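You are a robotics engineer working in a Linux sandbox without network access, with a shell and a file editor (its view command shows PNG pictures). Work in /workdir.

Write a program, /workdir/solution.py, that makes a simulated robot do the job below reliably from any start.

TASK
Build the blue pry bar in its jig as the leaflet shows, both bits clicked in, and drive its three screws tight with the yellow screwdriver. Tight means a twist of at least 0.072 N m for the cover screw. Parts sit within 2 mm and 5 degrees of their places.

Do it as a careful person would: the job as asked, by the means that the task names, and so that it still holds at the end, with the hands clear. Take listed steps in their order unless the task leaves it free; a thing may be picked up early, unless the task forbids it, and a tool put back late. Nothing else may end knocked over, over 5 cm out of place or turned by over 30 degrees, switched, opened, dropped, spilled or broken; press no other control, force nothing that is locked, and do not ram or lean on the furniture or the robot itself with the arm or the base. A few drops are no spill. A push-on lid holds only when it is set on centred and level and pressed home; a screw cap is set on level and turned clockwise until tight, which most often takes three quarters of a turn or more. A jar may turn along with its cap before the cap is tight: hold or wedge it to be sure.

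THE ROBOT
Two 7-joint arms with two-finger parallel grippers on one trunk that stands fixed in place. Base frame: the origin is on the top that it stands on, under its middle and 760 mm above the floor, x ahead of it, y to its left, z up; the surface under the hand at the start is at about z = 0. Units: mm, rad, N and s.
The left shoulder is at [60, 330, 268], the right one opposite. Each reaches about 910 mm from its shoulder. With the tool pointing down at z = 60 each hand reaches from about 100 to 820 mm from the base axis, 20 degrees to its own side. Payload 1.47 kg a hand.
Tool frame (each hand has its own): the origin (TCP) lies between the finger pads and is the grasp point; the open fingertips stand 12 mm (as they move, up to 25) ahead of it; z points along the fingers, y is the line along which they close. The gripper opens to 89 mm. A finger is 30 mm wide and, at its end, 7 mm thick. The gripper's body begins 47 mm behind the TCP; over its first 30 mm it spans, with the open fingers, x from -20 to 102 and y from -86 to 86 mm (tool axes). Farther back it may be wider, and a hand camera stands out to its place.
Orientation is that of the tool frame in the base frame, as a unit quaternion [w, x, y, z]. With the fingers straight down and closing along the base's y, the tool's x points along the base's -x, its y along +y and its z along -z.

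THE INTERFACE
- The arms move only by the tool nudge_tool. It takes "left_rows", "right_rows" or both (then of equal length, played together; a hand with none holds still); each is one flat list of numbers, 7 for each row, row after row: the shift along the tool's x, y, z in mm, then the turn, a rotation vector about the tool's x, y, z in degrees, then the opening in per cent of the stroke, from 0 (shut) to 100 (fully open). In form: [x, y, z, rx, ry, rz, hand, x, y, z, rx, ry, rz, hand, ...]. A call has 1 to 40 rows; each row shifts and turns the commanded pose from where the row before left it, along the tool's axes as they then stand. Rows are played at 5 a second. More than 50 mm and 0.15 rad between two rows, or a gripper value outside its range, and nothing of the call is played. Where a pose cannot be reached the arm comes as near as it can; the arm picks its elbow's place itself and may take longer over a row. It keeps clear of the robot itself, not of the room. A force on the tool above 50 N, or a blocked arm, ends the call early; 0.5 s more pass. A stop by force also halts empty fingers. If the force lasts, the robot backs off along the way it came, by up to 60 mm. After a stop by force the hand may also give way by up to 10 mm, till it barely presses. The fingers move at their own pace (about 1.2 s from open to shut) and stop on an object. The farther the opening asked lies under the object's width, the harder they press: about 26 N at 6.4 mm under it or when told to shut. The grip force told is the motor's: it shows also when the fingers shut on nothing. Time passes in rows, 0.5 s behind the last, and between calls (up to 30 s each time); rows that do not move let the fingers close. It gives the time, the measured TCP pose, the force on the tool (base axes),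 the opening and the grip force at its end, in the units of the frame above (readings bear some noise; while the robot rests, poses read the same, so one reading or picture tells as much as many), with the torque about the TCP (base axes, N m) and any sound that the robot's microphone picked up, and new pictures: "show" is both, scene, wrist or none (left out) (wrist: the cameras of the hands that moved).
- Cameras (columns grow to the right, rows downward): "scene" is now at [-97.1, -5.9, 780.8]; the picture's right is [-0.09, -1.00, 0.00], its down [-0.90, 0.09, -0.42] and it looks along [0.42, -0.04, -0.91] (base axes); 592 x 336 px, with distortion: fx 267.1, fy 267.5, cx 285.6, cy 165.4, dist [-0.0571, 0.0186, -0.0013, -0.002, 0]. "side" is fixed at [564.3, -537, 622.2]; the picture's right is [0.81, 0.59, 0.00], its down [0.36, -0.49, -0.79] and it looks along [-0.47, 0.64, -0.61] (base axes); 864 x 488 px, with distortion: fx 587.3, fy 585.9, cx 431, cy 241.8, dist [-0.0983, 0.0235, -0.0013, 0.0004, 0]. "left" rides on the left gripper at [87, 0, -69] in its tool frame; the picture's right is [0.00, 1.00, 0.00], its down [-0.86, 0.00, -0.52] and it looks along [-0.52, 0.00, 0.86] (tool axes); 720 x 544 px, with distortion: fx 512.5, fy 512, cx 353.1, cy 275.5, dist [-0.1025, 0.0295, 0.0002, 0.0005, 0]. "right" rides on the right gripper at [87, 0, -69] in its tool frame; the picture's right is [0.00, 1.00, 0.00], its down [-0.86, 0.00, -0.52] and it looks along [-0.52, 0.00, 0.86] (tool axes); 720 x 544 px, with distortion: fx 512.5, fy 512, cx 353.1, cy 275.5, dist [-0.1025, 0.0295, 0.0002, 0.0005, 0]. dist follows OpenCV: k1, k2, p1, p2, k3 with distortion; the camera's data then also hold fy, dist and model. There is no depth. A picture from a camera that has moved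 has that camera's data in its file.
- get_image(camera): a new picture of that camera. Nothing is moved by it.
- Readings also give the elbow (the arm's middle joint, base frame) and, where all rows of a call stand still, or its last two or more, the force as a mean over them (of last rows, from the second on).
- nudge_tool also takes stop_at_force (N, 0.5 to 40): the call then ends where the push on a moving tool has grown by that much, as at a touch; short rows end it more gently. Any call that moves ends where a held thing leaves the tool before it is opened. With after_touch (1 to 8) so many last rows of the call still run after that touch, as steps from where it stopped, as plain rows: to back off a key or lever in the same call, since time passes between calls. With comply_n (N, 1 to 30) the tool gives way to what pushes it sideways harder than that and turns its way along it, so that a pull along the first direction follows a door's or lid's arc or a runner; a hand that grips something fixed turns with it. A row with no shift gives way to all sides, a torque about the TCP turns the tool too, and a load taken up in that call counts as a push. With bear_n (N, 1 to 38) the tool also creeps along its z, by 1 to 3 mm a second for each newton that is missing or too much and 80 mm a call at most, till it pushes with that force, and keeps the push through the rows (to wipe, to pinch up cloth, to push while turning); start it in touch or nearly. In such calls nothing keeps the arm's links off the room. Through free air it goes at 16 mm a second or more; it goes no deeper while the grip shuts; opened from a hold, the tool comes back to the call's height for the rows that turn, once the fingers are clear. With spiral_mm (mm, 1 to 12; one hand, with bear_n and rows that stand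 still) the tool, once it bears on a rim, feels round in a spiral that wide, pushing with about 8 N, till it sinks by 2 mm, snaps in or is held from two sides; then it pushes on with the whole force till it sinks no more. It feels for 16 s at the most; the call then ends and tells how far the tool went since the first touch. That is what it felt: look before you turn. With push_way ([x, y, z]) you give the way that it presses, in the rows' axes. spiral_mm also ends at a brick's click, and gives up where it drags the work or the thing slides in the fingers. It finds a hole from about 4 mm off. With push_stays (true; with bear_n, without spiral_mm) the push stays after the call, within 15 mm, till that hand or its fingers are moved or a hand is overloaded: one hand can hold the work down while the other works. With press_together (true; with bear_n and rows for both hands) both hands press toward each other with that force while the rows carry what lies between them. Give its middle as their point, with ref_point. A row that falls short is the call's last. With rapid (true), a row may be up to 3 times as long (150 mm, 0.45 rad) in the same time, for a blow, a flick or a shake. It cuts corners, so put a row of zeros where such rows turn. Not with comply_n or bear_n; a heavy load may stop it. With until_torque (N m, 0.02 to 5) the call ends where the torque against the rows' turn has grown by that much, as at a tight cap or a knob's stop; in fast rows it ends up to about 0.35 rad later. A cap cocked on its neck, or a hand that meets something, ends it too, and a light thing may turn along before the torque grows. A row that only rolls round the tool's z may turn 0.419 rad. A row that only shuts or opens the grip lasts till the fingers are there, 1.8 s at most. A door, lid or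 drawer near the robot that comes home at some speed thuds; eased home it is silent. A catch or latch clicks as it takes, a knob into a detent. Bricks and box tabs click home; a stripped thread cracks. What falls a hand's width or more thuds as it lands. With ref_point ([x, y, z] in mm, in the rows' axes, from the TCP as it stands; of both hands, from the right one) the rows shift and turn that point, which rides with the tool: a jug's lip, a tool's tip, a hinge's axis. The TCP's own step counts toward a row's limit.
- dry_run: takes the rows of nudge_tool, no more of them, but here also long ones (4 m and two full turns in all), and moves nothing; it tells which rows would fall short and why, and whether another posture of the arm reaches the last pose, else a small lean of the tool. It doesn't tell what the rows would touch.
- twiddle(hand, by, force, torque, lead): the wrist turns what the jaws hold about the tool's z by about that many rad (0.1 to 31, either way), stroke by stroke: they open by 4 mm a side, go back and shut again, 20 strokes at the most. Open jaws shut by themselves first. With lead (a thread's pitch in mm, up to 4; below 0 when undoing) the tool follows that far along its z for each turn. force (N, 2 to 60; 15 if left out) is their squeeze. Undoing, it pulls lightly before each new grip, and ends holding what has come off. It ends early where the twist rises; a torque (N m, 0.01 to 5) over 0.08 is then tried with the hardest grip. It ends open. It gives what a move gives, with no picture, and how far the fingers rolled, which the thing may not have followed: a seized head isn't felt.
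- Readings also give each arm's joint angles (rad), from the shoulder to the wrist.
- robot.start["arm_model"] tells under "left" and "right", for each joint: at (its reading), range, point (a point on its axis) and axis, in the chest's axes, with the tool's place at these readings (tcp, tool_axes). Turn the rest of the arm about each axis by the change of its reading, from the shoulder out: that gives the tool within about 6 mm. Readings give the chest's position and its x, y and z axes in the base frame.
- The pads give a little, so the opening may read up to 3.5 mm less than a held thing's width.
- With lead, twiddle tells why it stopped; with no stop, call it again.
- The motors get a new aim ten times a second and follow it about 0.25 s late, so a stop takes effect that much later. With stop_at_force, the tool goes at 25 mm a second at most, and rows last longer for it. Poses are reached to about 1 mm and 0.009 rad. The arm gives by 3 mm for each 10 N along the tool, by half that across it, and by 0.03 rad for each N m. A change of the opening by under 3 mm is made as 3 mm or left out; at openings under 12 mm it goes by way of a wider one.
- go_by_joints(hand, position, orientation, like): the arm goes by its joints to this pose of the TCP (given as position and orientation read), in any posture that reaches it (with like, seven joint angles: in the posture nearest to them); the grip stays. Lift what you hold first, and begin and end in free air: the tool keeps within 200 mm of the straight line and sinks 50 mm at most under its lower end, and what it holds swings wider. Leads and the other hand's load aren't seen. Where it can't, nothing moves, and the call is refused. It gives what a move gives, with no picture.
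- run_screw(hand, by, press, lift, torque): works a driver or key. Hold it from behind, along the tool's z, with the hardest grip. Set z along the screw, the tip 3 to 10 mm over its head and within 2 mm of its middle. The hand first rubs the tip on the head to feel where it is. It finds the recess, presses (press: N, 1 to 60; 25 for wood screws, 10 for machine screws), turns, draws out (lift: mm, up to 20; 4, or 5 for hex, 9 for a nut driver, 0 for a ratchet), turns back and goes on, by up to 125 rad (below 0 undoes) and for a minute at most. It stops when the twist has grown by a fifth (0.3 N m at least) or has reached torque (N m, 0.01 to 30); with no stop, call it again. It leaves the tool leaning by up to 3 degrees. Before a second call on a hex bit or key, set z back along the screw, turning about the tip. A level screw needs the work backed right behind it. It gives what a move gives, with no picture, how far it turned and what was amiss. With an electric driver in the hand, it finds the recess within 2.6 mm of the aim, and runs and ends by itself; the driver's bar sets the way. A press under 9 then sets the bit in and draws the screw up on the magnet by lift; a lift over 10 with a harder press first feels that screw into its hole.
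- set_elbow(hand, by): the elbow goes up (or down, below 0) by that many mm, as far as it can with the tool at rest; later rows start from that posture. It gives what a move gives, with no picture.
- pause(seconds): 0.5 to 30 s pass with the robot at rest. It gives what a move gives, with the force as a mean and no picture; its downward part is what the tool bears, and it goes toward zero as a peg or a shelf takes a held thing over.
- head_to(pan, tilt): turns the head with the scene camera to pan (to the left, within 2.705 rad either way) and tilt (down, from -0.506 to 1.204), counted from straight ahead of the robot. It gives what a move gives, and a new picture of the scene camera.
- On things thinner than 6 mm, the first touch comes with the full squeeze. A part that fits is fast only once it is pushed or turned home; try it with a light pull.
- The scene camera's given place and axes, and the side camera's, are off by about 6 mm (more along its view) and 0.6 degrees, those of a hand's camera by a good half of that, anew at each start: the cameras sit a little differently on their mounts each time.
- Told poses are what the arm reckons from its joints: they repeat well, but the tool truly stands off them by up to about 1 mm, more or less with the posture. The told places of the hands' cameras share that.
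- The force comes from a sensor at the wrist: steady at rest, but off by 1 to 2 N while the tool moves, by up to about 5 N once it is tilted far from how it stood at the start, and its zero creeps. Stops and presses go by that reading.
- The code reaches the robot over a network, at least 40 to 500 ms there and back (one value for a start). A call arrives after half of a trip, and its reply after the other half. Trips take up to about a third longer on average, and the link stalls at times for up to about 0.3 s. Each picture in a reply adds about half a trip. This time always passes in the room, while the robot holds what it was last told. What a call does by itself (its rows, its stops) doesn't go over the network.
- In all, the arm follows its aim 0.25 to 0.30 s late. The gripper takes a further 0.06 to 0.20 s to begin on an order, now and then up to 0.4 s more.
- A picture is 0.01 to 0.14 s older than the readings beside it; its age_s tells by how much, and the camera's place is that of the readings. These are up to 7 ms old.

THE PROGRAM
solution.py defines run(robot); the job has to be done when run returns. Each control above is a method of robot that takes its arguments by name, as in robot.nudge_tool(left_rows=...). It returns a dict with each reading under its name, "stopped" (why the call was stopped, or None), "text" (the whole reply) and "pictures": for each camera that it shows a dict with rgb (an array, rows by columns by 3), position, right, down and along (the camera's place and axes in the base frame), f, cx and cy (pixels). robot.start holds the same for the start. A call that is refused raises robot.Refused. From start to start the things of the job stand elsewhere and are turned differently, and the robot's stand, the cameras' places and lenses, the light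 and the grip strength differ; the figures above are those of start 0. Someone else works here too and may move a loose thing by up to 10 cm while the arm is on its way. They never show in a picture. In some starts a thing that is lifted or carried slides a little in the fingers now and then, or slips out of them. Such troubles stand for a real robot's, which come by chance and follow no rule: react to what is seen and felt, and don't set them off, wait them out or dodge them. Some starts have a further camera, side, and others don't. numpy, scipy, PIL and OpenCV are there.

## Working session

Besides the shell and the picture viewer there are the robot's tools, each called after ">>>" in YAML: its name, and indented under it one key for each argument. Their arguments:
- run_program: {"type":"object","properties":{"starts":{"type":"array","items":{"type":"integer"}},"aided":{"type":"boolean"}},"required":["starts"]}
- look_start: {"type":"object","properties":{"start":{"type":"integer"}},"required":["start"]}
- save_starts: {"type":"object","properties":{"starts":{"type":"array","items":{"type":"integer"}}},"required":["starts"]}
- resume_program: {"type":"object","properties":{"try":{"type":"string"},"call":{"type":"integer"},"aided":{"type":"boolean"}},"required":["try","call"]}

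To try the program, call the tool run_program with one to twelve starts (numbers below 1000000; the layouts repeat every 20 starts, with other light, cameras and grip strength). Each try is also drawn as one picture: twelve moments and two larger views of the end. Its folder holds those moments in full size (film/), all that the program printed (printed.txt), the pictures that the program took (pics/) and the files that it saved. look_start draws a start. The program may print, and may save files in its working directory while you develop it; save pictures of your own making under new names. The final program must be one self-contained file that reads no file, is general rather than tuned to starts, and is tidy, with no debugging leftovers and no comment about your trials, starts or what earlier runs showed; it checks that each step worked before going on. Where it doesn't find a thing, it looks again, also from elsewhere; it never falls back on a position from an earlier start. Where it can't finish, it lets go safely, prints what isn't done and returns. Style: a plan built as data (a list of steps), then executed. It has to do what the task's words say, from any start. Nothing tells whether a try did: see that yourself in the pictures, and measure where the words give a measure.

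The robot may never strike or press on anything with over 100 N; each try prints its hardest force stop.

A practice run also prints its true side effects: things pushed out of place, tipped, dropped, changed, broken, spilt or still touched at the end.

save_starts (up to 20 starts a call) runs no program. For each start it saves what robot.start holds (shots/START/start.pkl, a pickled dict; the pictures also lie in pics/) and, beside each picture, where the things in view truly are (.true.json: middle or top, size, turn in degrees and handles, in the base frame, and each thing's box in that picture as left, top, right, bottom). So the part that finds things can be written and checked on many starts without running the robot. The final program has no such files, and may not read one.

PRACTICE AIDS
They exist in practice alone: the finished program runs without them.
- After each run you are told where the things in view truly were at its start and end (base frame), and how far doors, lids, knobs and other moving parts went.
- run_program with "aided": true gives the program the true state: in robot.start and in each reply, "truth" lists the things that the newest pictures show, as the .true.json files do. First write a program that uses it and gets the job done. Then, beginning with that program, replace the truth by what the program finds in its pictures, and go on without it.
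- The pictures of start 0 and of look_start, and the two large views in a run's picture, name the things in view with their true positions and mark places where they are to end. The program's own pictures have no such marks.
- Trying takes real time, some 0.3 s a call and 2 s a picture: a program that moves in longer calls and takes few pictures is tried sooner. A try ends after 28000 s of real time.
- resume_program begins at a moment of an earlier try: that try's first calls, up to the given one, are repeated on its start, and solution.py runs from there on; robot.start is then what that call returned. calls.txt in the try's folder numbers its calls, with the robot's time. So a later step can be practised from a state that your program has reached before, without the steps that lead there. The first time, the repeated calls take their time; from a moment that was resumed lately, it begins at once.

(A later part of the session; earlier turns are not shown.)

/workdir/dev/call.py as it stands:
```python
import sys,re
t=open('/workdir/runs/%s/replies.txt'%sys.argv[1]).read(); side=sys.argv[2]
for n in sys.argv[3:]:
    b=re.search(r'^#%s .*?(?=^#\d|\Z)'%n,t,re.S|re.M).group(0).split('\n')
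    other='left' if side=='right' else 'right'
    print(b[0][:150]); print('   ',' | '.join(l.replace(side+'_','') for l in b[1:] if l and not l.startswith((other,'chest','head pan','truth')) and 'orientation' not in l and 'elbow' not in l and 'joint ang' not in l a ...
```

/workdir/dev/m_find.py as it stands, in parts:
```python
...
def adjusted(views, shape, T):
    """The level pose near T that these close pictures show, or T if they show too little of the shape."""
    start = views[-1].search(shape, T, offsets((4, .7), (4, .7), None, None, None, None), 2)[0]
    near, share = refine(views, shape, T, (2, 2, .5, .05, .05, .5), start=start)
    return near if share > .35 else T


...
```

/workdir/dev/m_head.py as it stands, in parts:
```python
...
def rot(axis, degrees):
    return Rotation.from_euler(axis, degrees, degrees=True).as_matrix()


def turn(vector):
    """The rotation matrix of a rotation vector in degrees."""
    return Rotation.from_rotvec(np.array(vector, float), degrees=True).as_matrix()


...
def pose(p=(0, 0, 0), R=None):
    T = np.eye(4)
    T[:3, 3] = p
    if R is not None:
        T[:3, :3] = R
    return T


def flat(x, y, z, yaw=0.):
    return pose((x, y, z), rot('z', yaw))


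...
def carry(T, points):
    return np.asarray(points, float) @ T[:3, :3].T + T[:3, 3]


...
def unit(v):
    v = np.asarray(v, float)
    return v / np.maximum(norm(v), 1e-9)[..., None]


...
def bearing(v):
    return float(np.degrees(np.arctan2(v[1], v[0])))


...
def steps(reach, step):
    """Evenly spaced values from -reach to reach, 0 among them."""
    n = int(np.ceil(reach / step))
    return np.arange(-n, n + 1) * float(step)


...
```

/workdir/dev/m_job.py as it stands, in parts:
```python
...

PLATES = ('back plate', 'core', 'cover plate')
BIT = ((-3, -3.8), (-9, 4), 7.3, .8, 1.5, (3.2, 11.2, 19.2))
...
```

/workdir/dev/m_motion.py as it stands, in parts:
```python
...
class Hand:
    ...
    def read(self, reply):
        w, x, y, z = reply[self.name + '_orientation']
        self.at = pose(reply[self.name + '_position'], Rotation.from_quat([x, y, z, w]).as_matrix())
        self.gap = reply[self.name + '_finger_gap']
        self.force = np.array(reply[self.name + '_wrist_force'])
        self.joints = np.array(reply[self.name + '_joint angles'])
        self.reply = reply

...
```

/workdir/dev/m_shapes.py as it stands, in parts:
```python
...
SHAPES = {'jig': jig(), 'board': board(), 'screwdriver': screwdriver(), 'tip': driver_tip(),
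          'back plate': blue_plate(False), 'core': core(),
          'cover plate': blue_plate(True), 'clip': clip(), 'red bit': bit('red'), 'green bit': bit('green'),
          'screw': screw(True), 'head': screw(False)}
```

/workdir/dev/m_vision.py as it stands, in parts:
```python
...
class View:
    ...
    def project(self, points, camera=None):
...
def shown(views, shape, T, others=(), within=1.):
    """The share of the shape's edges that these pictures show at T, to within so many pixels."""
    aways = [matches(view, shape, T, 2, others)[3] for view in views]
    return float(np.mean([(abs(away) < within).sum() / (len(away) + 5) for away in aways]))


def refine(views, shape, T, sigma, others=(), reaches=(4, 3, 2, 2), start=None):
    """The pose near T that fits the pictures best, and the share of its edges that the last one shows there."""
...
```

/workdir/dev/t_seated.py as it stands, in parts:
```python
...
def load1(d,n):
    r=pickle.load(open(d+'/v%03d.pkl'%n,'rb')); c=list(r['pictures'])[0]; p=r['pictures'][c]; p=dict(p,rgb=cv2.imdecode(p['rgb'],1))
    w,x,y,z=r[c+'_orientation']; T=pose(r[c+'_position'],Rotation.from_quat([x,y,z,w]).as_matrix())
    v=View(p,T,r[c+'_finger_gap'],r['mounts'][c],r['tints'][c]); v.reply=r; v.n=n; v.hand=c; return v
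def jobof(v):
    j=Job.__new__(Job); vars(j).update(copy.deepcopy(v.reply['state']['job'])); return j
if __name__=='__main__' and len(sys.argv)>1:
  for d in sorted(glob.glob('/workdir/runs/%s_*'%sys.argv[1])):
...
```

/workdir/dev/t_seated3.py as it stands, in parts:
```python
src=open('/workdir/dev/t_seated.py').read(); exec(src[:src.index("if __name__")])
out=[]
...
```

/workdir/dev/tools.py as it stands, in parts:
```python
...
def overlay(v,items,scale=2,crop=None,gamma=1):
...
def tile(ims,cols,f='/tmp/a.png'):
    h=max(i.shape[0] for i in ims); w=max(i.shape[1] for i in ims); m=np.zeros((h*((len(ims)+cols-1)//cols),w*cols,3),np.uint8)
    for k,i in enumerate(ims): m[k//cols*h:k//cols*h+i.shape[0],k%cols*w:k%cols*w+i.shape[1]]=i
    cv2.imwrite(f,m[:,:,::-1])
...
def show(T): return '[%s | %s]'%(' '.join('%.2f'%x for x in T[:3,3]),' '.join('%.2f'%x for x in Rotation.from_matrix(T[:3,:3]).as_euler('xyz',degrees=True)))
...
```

```bash
cd /workdir; cat > /tmp/t.py <<'E'
src=open('/workdir/dev/t_seated.py').read(); exec(src[:src.index("if __name__")])
d='/workdir/runs/037_start410'; S=SHAPES['back plate']; ims=[]
for a,b,T0 in ((93,94,flat(193.8,15.5,11.7,-92)),(103,104,flat(189.6,11.7,0,-91.4))):
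    first,second=load1(d,a),load1(d,b); sight=unit(first.camera[:3,3]-T0[:3,3])
    for pitch in (0,4,8,-4,-8):
        t=time.time()
        T,sh=max((refine([first,second],S,pose(sight*k)@T0@pose(R=rot('y',pitch)),(3,3,3,1,3,3)) for k in steps(20,2)),key=lambda t:t[1])
        print(pitch,'%.2f'%sh,'%.2f'%shown([first],S,T),show(T),'%.1fs'%(time.time()-t))
        if pitch==8: ims+=[overlay(v,[(S,T)],1) for v in (first,second)]
tile(ims,2)
E
OMP_NUM_THREADS=1 python3 /tmp/t.py
```

```text
0 0.18 0.52 [194.93 17.18 14.74 | -0.11 1.40 -92.32] 0.5s
4 0.36 0.57 [196.19 19.96 18.34 | -0.04 3.78 -93.22] 0.5s
8 0.39 0.28 [195.75 20.08 19.44 | -0.22 7.25 -93.13] 0.4s
-4 0.36 0.08 [196.75 21.91 23.02 | 0.10 -3.86 -93.05] 0.4s
-8 0.32 0.10 [196.46 19.98 20.18 | 0.12 -6.83 -92.91] 0.4s
0 0.18 0.44 [194.24 18.08 12.13 | 0.04 -0.03 -91.67] 0.4s
4 0.24 0.27 [194.66 19.35 14.96 | -0.16 3.99 -92.20] 0.4s
8 0.23 0.19 [194.96 20.12 17.24 | -0.16 8.63 -92.30] 0.4s
-4 0.14 0.17 [194.02 18.43 13.64 | -0.00 -3.34 -91.19] 0.4s
-8 0.14 0.07 [195.10 20.07 16.77 | 0.03 -8.04 -91.66] 0.4s
```

View /tmp/a.png

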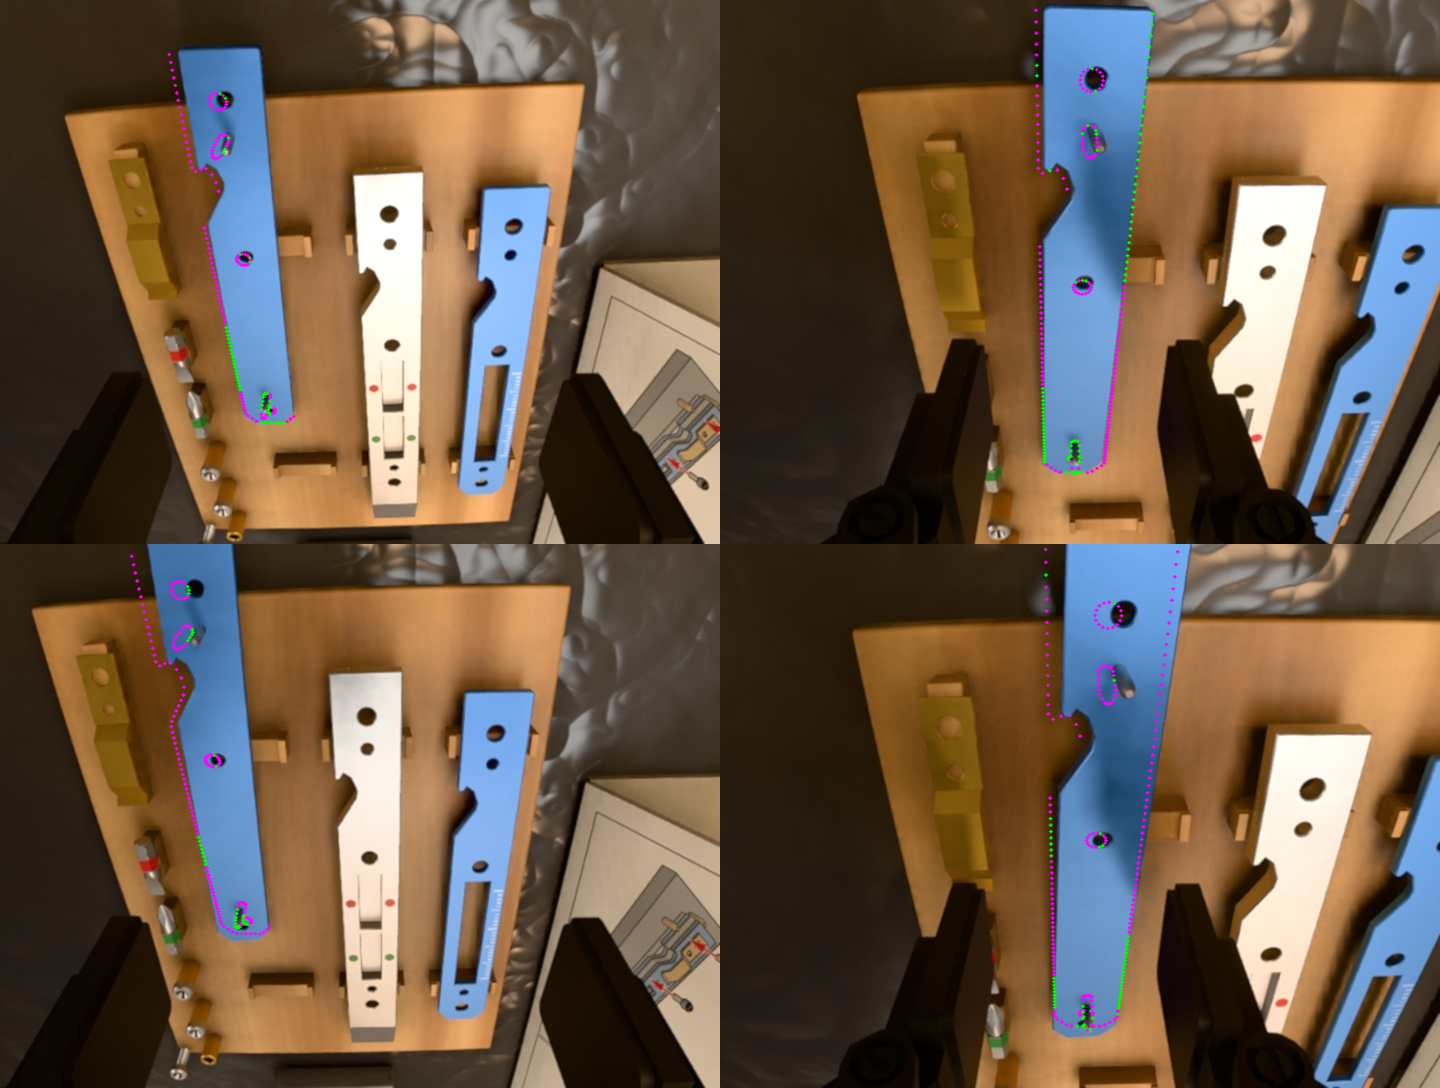

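```bash
cd /workdir; cat > /tmp/t.py <<'E'
src=open('/workdir/dev/t_seated.py').read(); exec(src[:src.index("if __name__")])
def pitched(T, sight, degrees):
    x = turn(unit(np.cross(T[:3, 0], sight)) * degrees) @ T[:3, 0]
    return pose(T[:3, 3], rot('z', bearing(x)) @ rot('y', -np.degrees(np.arcsin(x[2]))))
d='/workdir/runs/037_start410'; S=SHAPES['back plate']; ims=[]
for a,b,T0 in ((93,94,flat(193.8,15.5,11.7,-92)),(103,104,flat(189.6,11.7,0,-91.4))):
    first,second=load1(d,a),load1(d,b); sight=unit(first.camera[:3,3]-T0[:3,3]); R=[]
    for pitch in steps(12,4):
        t=time.time()
        T,sh=max((refine([first,second],S,pose(sight*k)@pitched(T0,sight,pitch),(3,3,3,1,3,3)) for k in steps(24,2)),key=lambda t:t[1])
        print(pitch,'%.2f'%sh,'%.2f'%shown([first],S,T),show(T),'%.1fs'%(time.time()-t)); R.append((sh,T))
    T=max(R,key=lambda r:r[0])[1]
    T,sh=refine([first,second],S,T,(3,3,3,3,3,3)); print('  again %.2f'%sh,'%.2f'%shown([first],S,T),show(T))
E
OMP_NUM_THREADS=1 python3 /tmp/t.py
```

```text
-12.0 0.37 0.22 [196.49 20.12 19.03 | 0.10 11.58 -94.12] 0.5s
-8.0 0.49 0.70 [195.72 19.24 16.79 | -0.35 5.61 -93.91] 0.5s
-4.0 0.42 0.53 [196.23 19.69 18.18 | -0.10 3.96 -93.40] 0.5s
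0.0 0.18 0.52 [194.93 17.18 14.74 | -0.11 1.40 -92.32] 0.5s
4.0 0.16 0.22 [189.18 4.83 -7.28 | -0.06 -3.71 -90.30] 0.5s
8.0 0.14 0.37 [195.63 17.68 16.86 | -0.09 -6.80 -89.58] 0.5s
12.0 0.13 0.22 [193.54 13.60 9.43 | 0.03 -12.49 -89.04] 0.5s
  again 0.63 0.84 [195.60 19.33 16.73 | -4.86 5.72 -93.83]
-12.0 0.22 0.49 [196.21 21.01 17.74 | 0.14 10.20 -95.23] 0.5s
-8.0 0.46 0.68 [195.88 19.31 16.42 | -0.33 5.81 -93.86] 0.5s
-4.0 0.27 0.09 [196.21 21.05 19.39 | -0.08 3.84 -93.22] 0.5s
0.0 0.18 0.44 [194.24 18.08 12.13 | 0.04 -0.03 -91.67] 0.5s
4.0 0.14 0.43 [192.04 14.95 6.38 | 0.03 -3.78 -90.25] 0.5s
8.0 0.12 0.40 [194.40 17.22 12.64 | 0.04 -7.29 -88.96] 0.5s
12.0 0.11 0.40 [189.62 11.55 0.07 | -0.18 -11.78 -87.20] 0.5s
  again 0.71 0.82 [195.81 19.15 16.26 | -3.91 5.64 -93.86]
```

```bash
cd /workdir; python3 dev/call.py 037_start410 left 132 133 134 | cut -c1-330; cat > /tmp/t.py <<'E'
src=open('/workdir/dev/t_seated.py').read(); exec(src[:src.index("if __name__")])
d='/workdir/runs/037_start410'; S=SHAPES['back plate']
views=[load1(d,n) for n in (129,130,131)]; j=jobof(load1(d,139)); 
print(show(j.board)); B=adjusted(views,SHAPES['board'],jobof(views[-1]).board); print(show(B))
T=pose((195.7,19.8,15.6),Rotation.from_euler('xyz',(2.4,6,-93.9),degrees=True).as_matrix())
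for k in range(4):
    T,sh=refine(views,S,T,(3,3,3,5,3,3)); print('%.2f'%sh,'%.2f'%shown(views,S,T),show(T))
for r in (-10,-5):
    U=T@pose(R=rot('x',r))
    for k in range(3): U,sh=refine(views,S,U,(3,3,3,5,3,3))
    print(r,'%.2f'%sh,'%.2f'%shown(views,S,U),show(U))
G=pose((192.7,-11.2,35.4),Rotation.from_euler('xyz',(-177.6,6,-93.9),degrees=True).as_matrix())
ims=[overlay(v,[(S,U),(SHAPES['board'],B)],1) for v in views[1:]]
for im,v in zip(ims,views[1:]):
    for s in (-1,1):
        for z,t in ((25,7),(15,13.5)):
            P=carry(G,[(-15,s*17,z),(15,s*17,z),(15,s*(17+t),z),(-15,s*(17+t),z)])
            cv2.polylines(im,[v.project(P).astype(np.int32)],True,(255,255,0),1)
tile(ims,2)
E
OMP_NUM_THREADS=1 python3 /tmp/t.py
```

```text
#132 nudge_tool {'left_rows': '5 rows, last [0.0, 0.0, 0.0, 0.0, 0.0, 0.0, 38.2]'}
    time_s: 424.9 | position: [190.7, -16.2, 80.7] | wrist_force: [0.3, -0.1, -0.5] | wrist_torque: [0.02, 0.03, 0.0] | finger_gap: 33.6 | grip_force: 0.0 | left joints allow a turn about the tool's z of: [2.618, -3.316]
#133 nudge_tool {'left_rows': '2 rows, last [0.0, 0.0, 0.0, 0.0, 0.0, 0.0, 38.2]'}
    time_s: 426.0 | position: [191.8, -12.7, 51.1] | wrist_force: [-0.1, 0.0, -0.4] | wrist_torque: [-0.02, -0.04, -0.01] | finger_gap: 33.6 | grip_force: 0.0 | left joints allow a turn about the tool's z of: [2.793, -3.316]
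#134 nudge_tool {'left_rows': '15 rows, last [0.0, 0.0, 0.0, 0.0, -0.0, -0.0, 38.2]', 'stop_at_force': 4}
    time_s: 429.4 | position: [192.7, -11.4, 40.5] | wrist_force: [0.3, 0.4, 0.6] | wrist_torque: [-0.02, 0.05, 0.0] | finger_gap: 34.0 | grip_force: 0.0 | left joints allow a turn about the tool's z of: [2.793, -3.316] | stopped in row 13 (left hand): the force on the tool changed by as much as was asked; the commanded pose now
[224.48 -35.25 -0.20 | -0.19 -0.10 -90.14]
[224.48 -35.25 -0.20 | -0.19 -0.10 -90.14]
0.91 0.84 [195.49 19.74 15.47 | -2.63 6.16 -93.86]
0.91 0.89 [195.42 19.73 15.53 | -4.42 6.11 -93.87]
0.91 0.90 [195.40 19.73 15.56 | -4.77 6.09 -93.87]
0.91 0.90 [195.40 19.73 15.57 | -4.88 6.09 -93.87]
-10 0.87 0.90 [195.41 19.73 15.63 | -5.53 6.03 -93.87]
-5 0.87 0.90 [195.41 19.73 15.62 | -5.52 6.04 -93.87]
```

View /tmp/a.png

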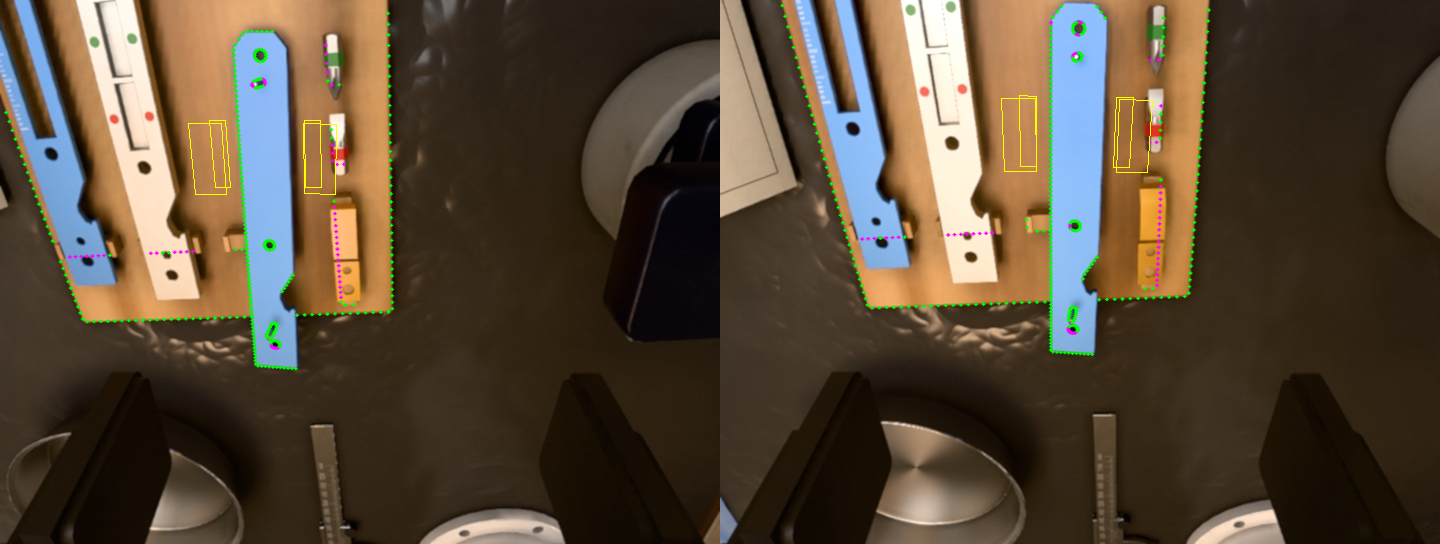

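```bash
cd /workdir; for d in runs/0[23]*; do [ -f $d/dbg.txt ] && awk '/  offset /{o=$3; k=0} /  shifted /{o="s"} /  press /{k++; if($NF=="True")print o, "ok" k; else if(k==2)print o,"FAIL"}' $d/dbg.txt; done | sort -n | awk '{printf "%s:%s ", $1,$2}'
```

```text
-0.79:ok1 -0.73:ok1 -0.65:ok1 -0.51:ok1 -0.50:ok1 -0.47:ok1 -0.45:ok1 -0.45:ok1 -0.44:ok1 -0.43:ok1 -0.37:ok1 -0.36:ok1 -0.35:ok1 -0.34:ok1 -0.32:ok1 -0.31:ok1 -0.30:ok1 -0.28:ok1 -0.27:ok1 -0.27:ok1 -0.26:ok1 -0.19:ok1 -0.14:ok1 -0.14:ok1 -0.11:ok1 -0.09:ok1 -0.09:ok1 -0.08:ok1 -0.04:ok1 -0.03:ok1 -0.02:ok1 s:FAIL s:FAIL 0.08:ok1 0.08:ok1 0.08:ok1 0.11:ok1 0.11:ok1 0.13:ok1 0.16:ok1 0.17:ok1 0.18:ok1 0.19:ok1 0.20:ok1 0.23:ok1 0.23:ok1 0.23:ok1 0.24:ok1 0.27:ok1 0.30:ok1 0.35:ok1 0.37:ok1 0.38:ok1 0.38:ok1 0.47:ok1 0.48:ok1 0.53:FAIL 0.54:ok1 
```

```bash
cd /workdir && wc -l dev/m_*.py && cat dev/build.sh && cat dev/m_head.py
```

```text
   198 dev/m_fallen.py
   209 dev/m_find.py
   106 dev/m_grasp.py
    78 dev/m_head.py
  1061 dev/m_job.py
   240 dev/m_job_draft.py
   589 dev/m_job_v1.py
   711 dev/m_job_v2.py
   816 dev/m_job_v3.py
   196 dev/m_motion.py
   266 dev/m_shapes.py
   205 dev/m_vision.py
  4675 total
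#!/bin/bash
# usage: build.sh [-l] files...   (-l adds the dev logging wrapper)
cd /workdir/dev
if [ "$1" = "-l" ]; then shift; L=logwrap.py; fi
cat m_head.py m_shapes.py m_vision.py m_find.py m_fallen.py m_motion.py m_grasp.py "$@" $L > ../solution.py
python3 -c "import ast;ast.parse(open('/workdir/solution.py').read())"
import copy
from collections import Counter, namedtuple
from functools import lru_cache
from itertools import product

import cv2
import numpy as np
from scipy.spatial import ConvexHull
from scipy.spatial.transform import Rotation


# ---------------------------------------------------------------- poses (4 x 4 matrices; mm and degrees)

def rot(axis, degrees):
    return Rotation.from_euler(axis, degrees, degrees=True).as_matrix()


def turn(vector):
    """The rotation matrix of a rotation vector in degrees."""
    return Rotation.from_rotvec(np.array(vector, float), degrees=True).as_matrix()


def turn_of(R):
    return Rotation.from_matrix(R).as_rotvec(degrees=True)


def pose(p=(0, 0, 0), R=None):
    T = np.eye(4)
    T[:3, 3] = p
    if R is not None:
        T[:3, :3] = R
    return T


def flat(x, y, z, yaw=0.):
    return pose((x, y, z), rot('z', yaw))


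def inv(T):
    return pose(-T[:3, :3].T @ T[:3, 3], T[:3, :3].T)


def carry(T, points):
    return np.asarray(points, float) @ T[:3, :3].T + T[:3, 3]


def raised(T, dz):
    return pose((0, 0, dz)) @ T


def norm(v):
    return np.linalg.norm(v, axis=-1)


def unit(v):
    v = np.asarray(v, float)
    return v / np.maximum(norm(v), 1e-9)[..., None]


def wrap(degrees):
    return (degrees + 180.) % 360. - 180.


def bearing(v):
    return float(np.degrees(np.arctan2(v[1], v[0])))


def angle(a, b):
    return float(np.degrees(np.arccos(np.clip(unit(a) @ unit(b), -1, 1))))


def steps(reach, step):
    """Evenly spaced values from -reach to reach, 0 among them."""
    n = int(np.ceil(reach / step))
    return np.arange(-n, n + 1) * float(step)


UP = np.array([0., 0., 1.])
```

```bash
cd /workdir && cat dev/m_motion.py
```

```text
# ---------------------------------------------------------------- moving a hand

class Trouble(Exception):
    """A step did not work."""


FLIP = np.diag([1., -1., -1.])
SHOULDERS = {'left': np.array([60., 330., 268.]), 'right': np.array([60., -330., 268.])}
MOUNT = pose((87, 0, -69), rot('y', -31.17) @ rot('z', 90))
STROKE = 88.9
HAND_CORNERS = [(x, side * y, z) for x, y, z in ((-15, 25, 25), (15, 25, 25), (-20, 86, -47), (20, 86, -47), (102, 25, -47))
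                for side in (-1, 1)]
NEARBY = sorted(offsets((60, 6), (60, 6), None, None, None, None)[:, :3], key=norm)
LANDING = np.diag([.35] * 3 + [.13] * 3) ** 2


def pointing_down(yaw, lean=0.):
    """Tool axes with the camera toward yaw; lean swings the fingers toward that side."""
    return rot('z', yaw) @ rot('y', -lean) @ FLIP


def heading(R):
    """The yaw of pointing_down that is nearest to these tool axes."""
    _, _, z, w = Rotation.from_matrix(R @ FLIP).as_quat()
    return wrap(np.degrees(2 * np.arctan2(z, w)))


class Hand:
    """One arm. Rows count from the commanded pose, which is not told, so it is kept here as aim.

    load names the thing in its fingers, held is that thing's pose in the tool frame, source the pose it lay at.
    """

    def __init__(self, robot, name):
        self.robot, self.name, self.shoulder = robot, name, SHOULDERS[name]
        self.side = 1 if name == 'left' else -1
        self.mount, self.tint, self.glare, self.opening = MOUNT, None, 0., STROKE
        self.load = self.held = self.source = None
        self.parked, self.leaflet = False, np.inf
        self.read(robot.start)
        self.reset()

    def read(self, reply):
        w, x, y, z = reply[self.name + '_orientation']
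        self.at = pose(reply[self.name + '_position'], Rotation.from_quat([x, y, z, w]).as_matrix())
        self.gap = reply[self.name + '_finger_gap']
        self.force = np.array(reply[self.name + '_wrist_force'])
        self.joints = np.array(reply[self.name + '_joint angles'])
        self.reply = reply

    def radius(self, p):
        return float(norm((p - self.shoulder)[:2]))

    def station(self, way, radius, z):
        """The pose, fingers down, at this bearing toward the hand's own side and this radius from its shoulder."""
        return flat(*self.shoulder[:2], z, way * self.side) @ pose((radius, 0, 0), FLIP)

    def twist(self, T):
        """How far the camera's side is turned from pointing away from the shoulder."""
        return wrap(heading(T[:3, :3]) - bearing(T[:3, 3] - self.shoulder))

    def room(self, *poses):
        """About how many mm the arm has to spare at the worst of these poses."""
        spare = []
        for T in poses:
            tcp, body, wrist, camera = carry(T, [(0, 0, 0), (0, 0, -130), (0, 0, -247), (102, 0, -69)])
            x, _, z = carry(T, HAND_CORNERS).T
            other = (body - self.shoulder * (1, -1, 1))[:2]
            spare += [self.radius(body) - np.interp(tcp[2], (45, 105, 210), (194, 178, 154)),
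                      self.radius(wrist) - np.interp(wrist[2], (190, 290, 457), (215, 185, 150)),
                      norm(other) - np.interp(abs(other[1]), (15, 70), (169, 144)) - np.interp(tcp[2], (105, 210), (0, 28)),
                      (self.leaflet + .72 * z - x).min(),
                      min(norm((camera - self.shoulder * (1, y, 1))[:2]) for y in (-1, 1)) - 110,
                      norm(camera[:2]) - 100, norm(body[:2]) - 125, 715 - self.radius(wrist), 2 * (168 - abs(self.twist(T))),
                      640 - np.hypot(self.radius(wrist) - 76, wrist[2] - self.shoulder[2]), wrist[2] - 120]
        return float(min(spare))

    def eased(self, T):
        """T, shifted over the bench no farther than it takes to leave the arm some room."""
        return next((pose(shift) @ T for shift in NEARBY if self.room(pose(shift) @ T) > 2), T)

    def posture(self, T):
        """Joint angles near those that reach T with the elbow up."""
        out = T[:3, 3] - 247 * T[:3, 2] - self.shoulder
        r, z = norm(out[:2]) - 76, out[2]
        d = np.clip(np.hypot(r, z), 150, 640)
        lift = np.pi / 2 - np.arctan2(z, r) - np.arccos((297.7 ** 2 + d * d - 351.2 ** 2) / (2 * 297.7 * d)) - .177
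        bend = np.arccos((d * d - 297.7 ** 2 - 351.2 ** 2) / (2 * 297.7 * 351.2)) + .4
        roll = np.radians(np.clip(self.twist(T), -170, 170))
        return [float(a) for a in (-self.side * np.radians(bearing(out)), lift, 0, bend, 0, np.pi - lift - bend, self.side * roll)]

    def path(self, A, B, step=45., swing=8.):
        """Poses on the straight way from A to B, turning the way round that the wrist allows."""
        ends = [bearing(T[:3, 3] - self.shoulder) + self.twist(T) for T in (A, B)]
        if abs(ends[1] - ends[0]) > 345:
            ends[1] = ends[0] + wrap(ends[1] - ends[0])
        first, last = (rot('z', -h) @ T[:3, :3] for h, T in zip(ends, (A, B)))
        tilt, shift = turn_of(last @ first.T), B[:3, 3] - A[:3, 3]
        n = int(np.ceil(max(1, norm(shift) / step, (abs(ends[1] - ends[0]) + norm(tilt)) / swing)))
        return [pose(A[:3, 3] + shift * t, rot('z', ends[0] + (ends[1] - ends[0]) * t) @ turn(tilt * t) @ first)
                for t in np.arange(1, n + 1) / n]

    def rows(self, start, poses):
        rows = []
        for T in poses:
            D = inv(start) @ T
            rows += [*D[:3, 3], *turn_of(D[:3, :3]), 100 * self.opening / STROKE]
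            start = T
        return {self.name + '_rows': [float(v) for v in rows]}

    def play(self, poses, free=True, **options):
        """Plays up to 40 poses and says whether the last was reached; free means that nothing is touched."""
        start, goal = self.aim, poses[-1]
        self.read(self.robot.nudge_tool(**self.rows(start, poses), **options))
        stopped = self.reply['stopped'] or 'out of reach' in self.reply['text']
        if stopped:
            way = unit(goal[:3, 3] - start[:3, 3])
            goal = pose(way * ((self.at - goal)[:3, 3] @ way)) @ goal
            self.doubt[:3, :3] += 2 * np.outer(way, way)
        self.follow(goal, free and not stopped)
        if 'now the measured' in self.reply['text']:
            self.reset()
        return not stopped

    def follow(self, goal, weigh):
        """Takes goal as the new aim; a Kalman filter mends it from where the tool came to rest."""
        shift = (goal - self.aim)[:3, 3]
        F = np.eye(6)
        F[:3, 3:] = np.radians(np.cross(np.eye(3), shift)).T
        self.aim, self.doubt = goal, F @ self.doubt @ F.T + LANDING / 300
        miss = np.r_[(self.at - goal)[:3, 3], turn_of(self.at[:3, :3] @ goal[:3, :3].T)]
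        if norm(miss[:3]) > 3 or norm(miss[3:]) > 1.5:
            self.reset()
        elif weigh and norm(shift) > 1:
            gain = self.doubt @ np.linalg.inv(self.doubt + LANDING)
            self.doubt = self.doubt - gain @ self.doubt
            mend = gain @ miss
            self.aim = pose(goal[:3, 3] + mend[:3], turn(mend[3:]) @ goal[:3, :3])

    def reset(self):
        self.aim, self.doubt = self.at, 2 * LANDING

    def go(self, *goals, step=45., swing=8., **options):
        """Goes through these poses in straight lines."""
        poses = []
        for goal in goals:
            poses += self.path(poses[-1] if poses else self.aim, goal, step, swing)
        poses.append(poses[-1])
        while poses:
            part, poses = poses[:40], poses[40:]
            if not self.play(part, **({} if poses else options)):
                raise Trouble(f'the {self.name} hand stopped short: {self.reply["stopped"] or "out of reach"}')

    def feel(self, goal, force, step=1.2):
        """Goes slowly toward goal until it touches something; gives how many mm short it came to rest."""
        shift = goal[:3, 3] - self.aim[:3, 3]
        self.play(self.path(self.aim, goal, max(step, norm(shift) / 38)) + [goal], False, stop_at_force=force)
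        return float((goal - self.at)[:3, 3] @ unit(shift))

    def land(self, goal, point, within):
        """Rises a little and comes down again, till this point of the tool is so near its place at goal."""
        for _ in range(8):
            miss = (carry(goal, point) - carry(self.at, point)) * (1, 1, 0)
            if norm(miss) < within:
                return
            aim = pose(.7 * miss) @ self.aim
            self.go(raised(aim, 2), aim)

    def swing_to(self, T):
        """Goes to T by the joints, elbow up; for high, free air only."""
        x, y, z, w = Rotation.from_matrix(T[:3, :3]).as_quat()
        self.read(self.robot.go_by_joints(hand=self.name, position=[float(v) for v in T[:3, 3]],
                                          orientation=[float(v) for v in (w, x, y, z)], like=self.posture(T)))
        self.reset()

    def unwind(self):
        """Rolls the wrist half way back from wherever a turn has left it."""
        roll = self.side * np.degrees(self.joints[6]) / 2
        self.play([self.aim @ pose(R=rot('z', roll * t)) for t in (.2, .4, .6, .8, 1, 1)])

    def grip(self, opening):
        self.opening = opening
        self.play([self.aim] * 2, False)

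    def let_go(self, margin):
        self.grip(min(self.gap + margin, STROKE))
        self.load = None

    def view(self):
        return View(self.reply['pictures'][self.name], self.at, self.gap, self.mount, self.tint)

    def look(self, *goals):
        self.go(*goals or [self.aim], show='wrist')
        return self.view()
```

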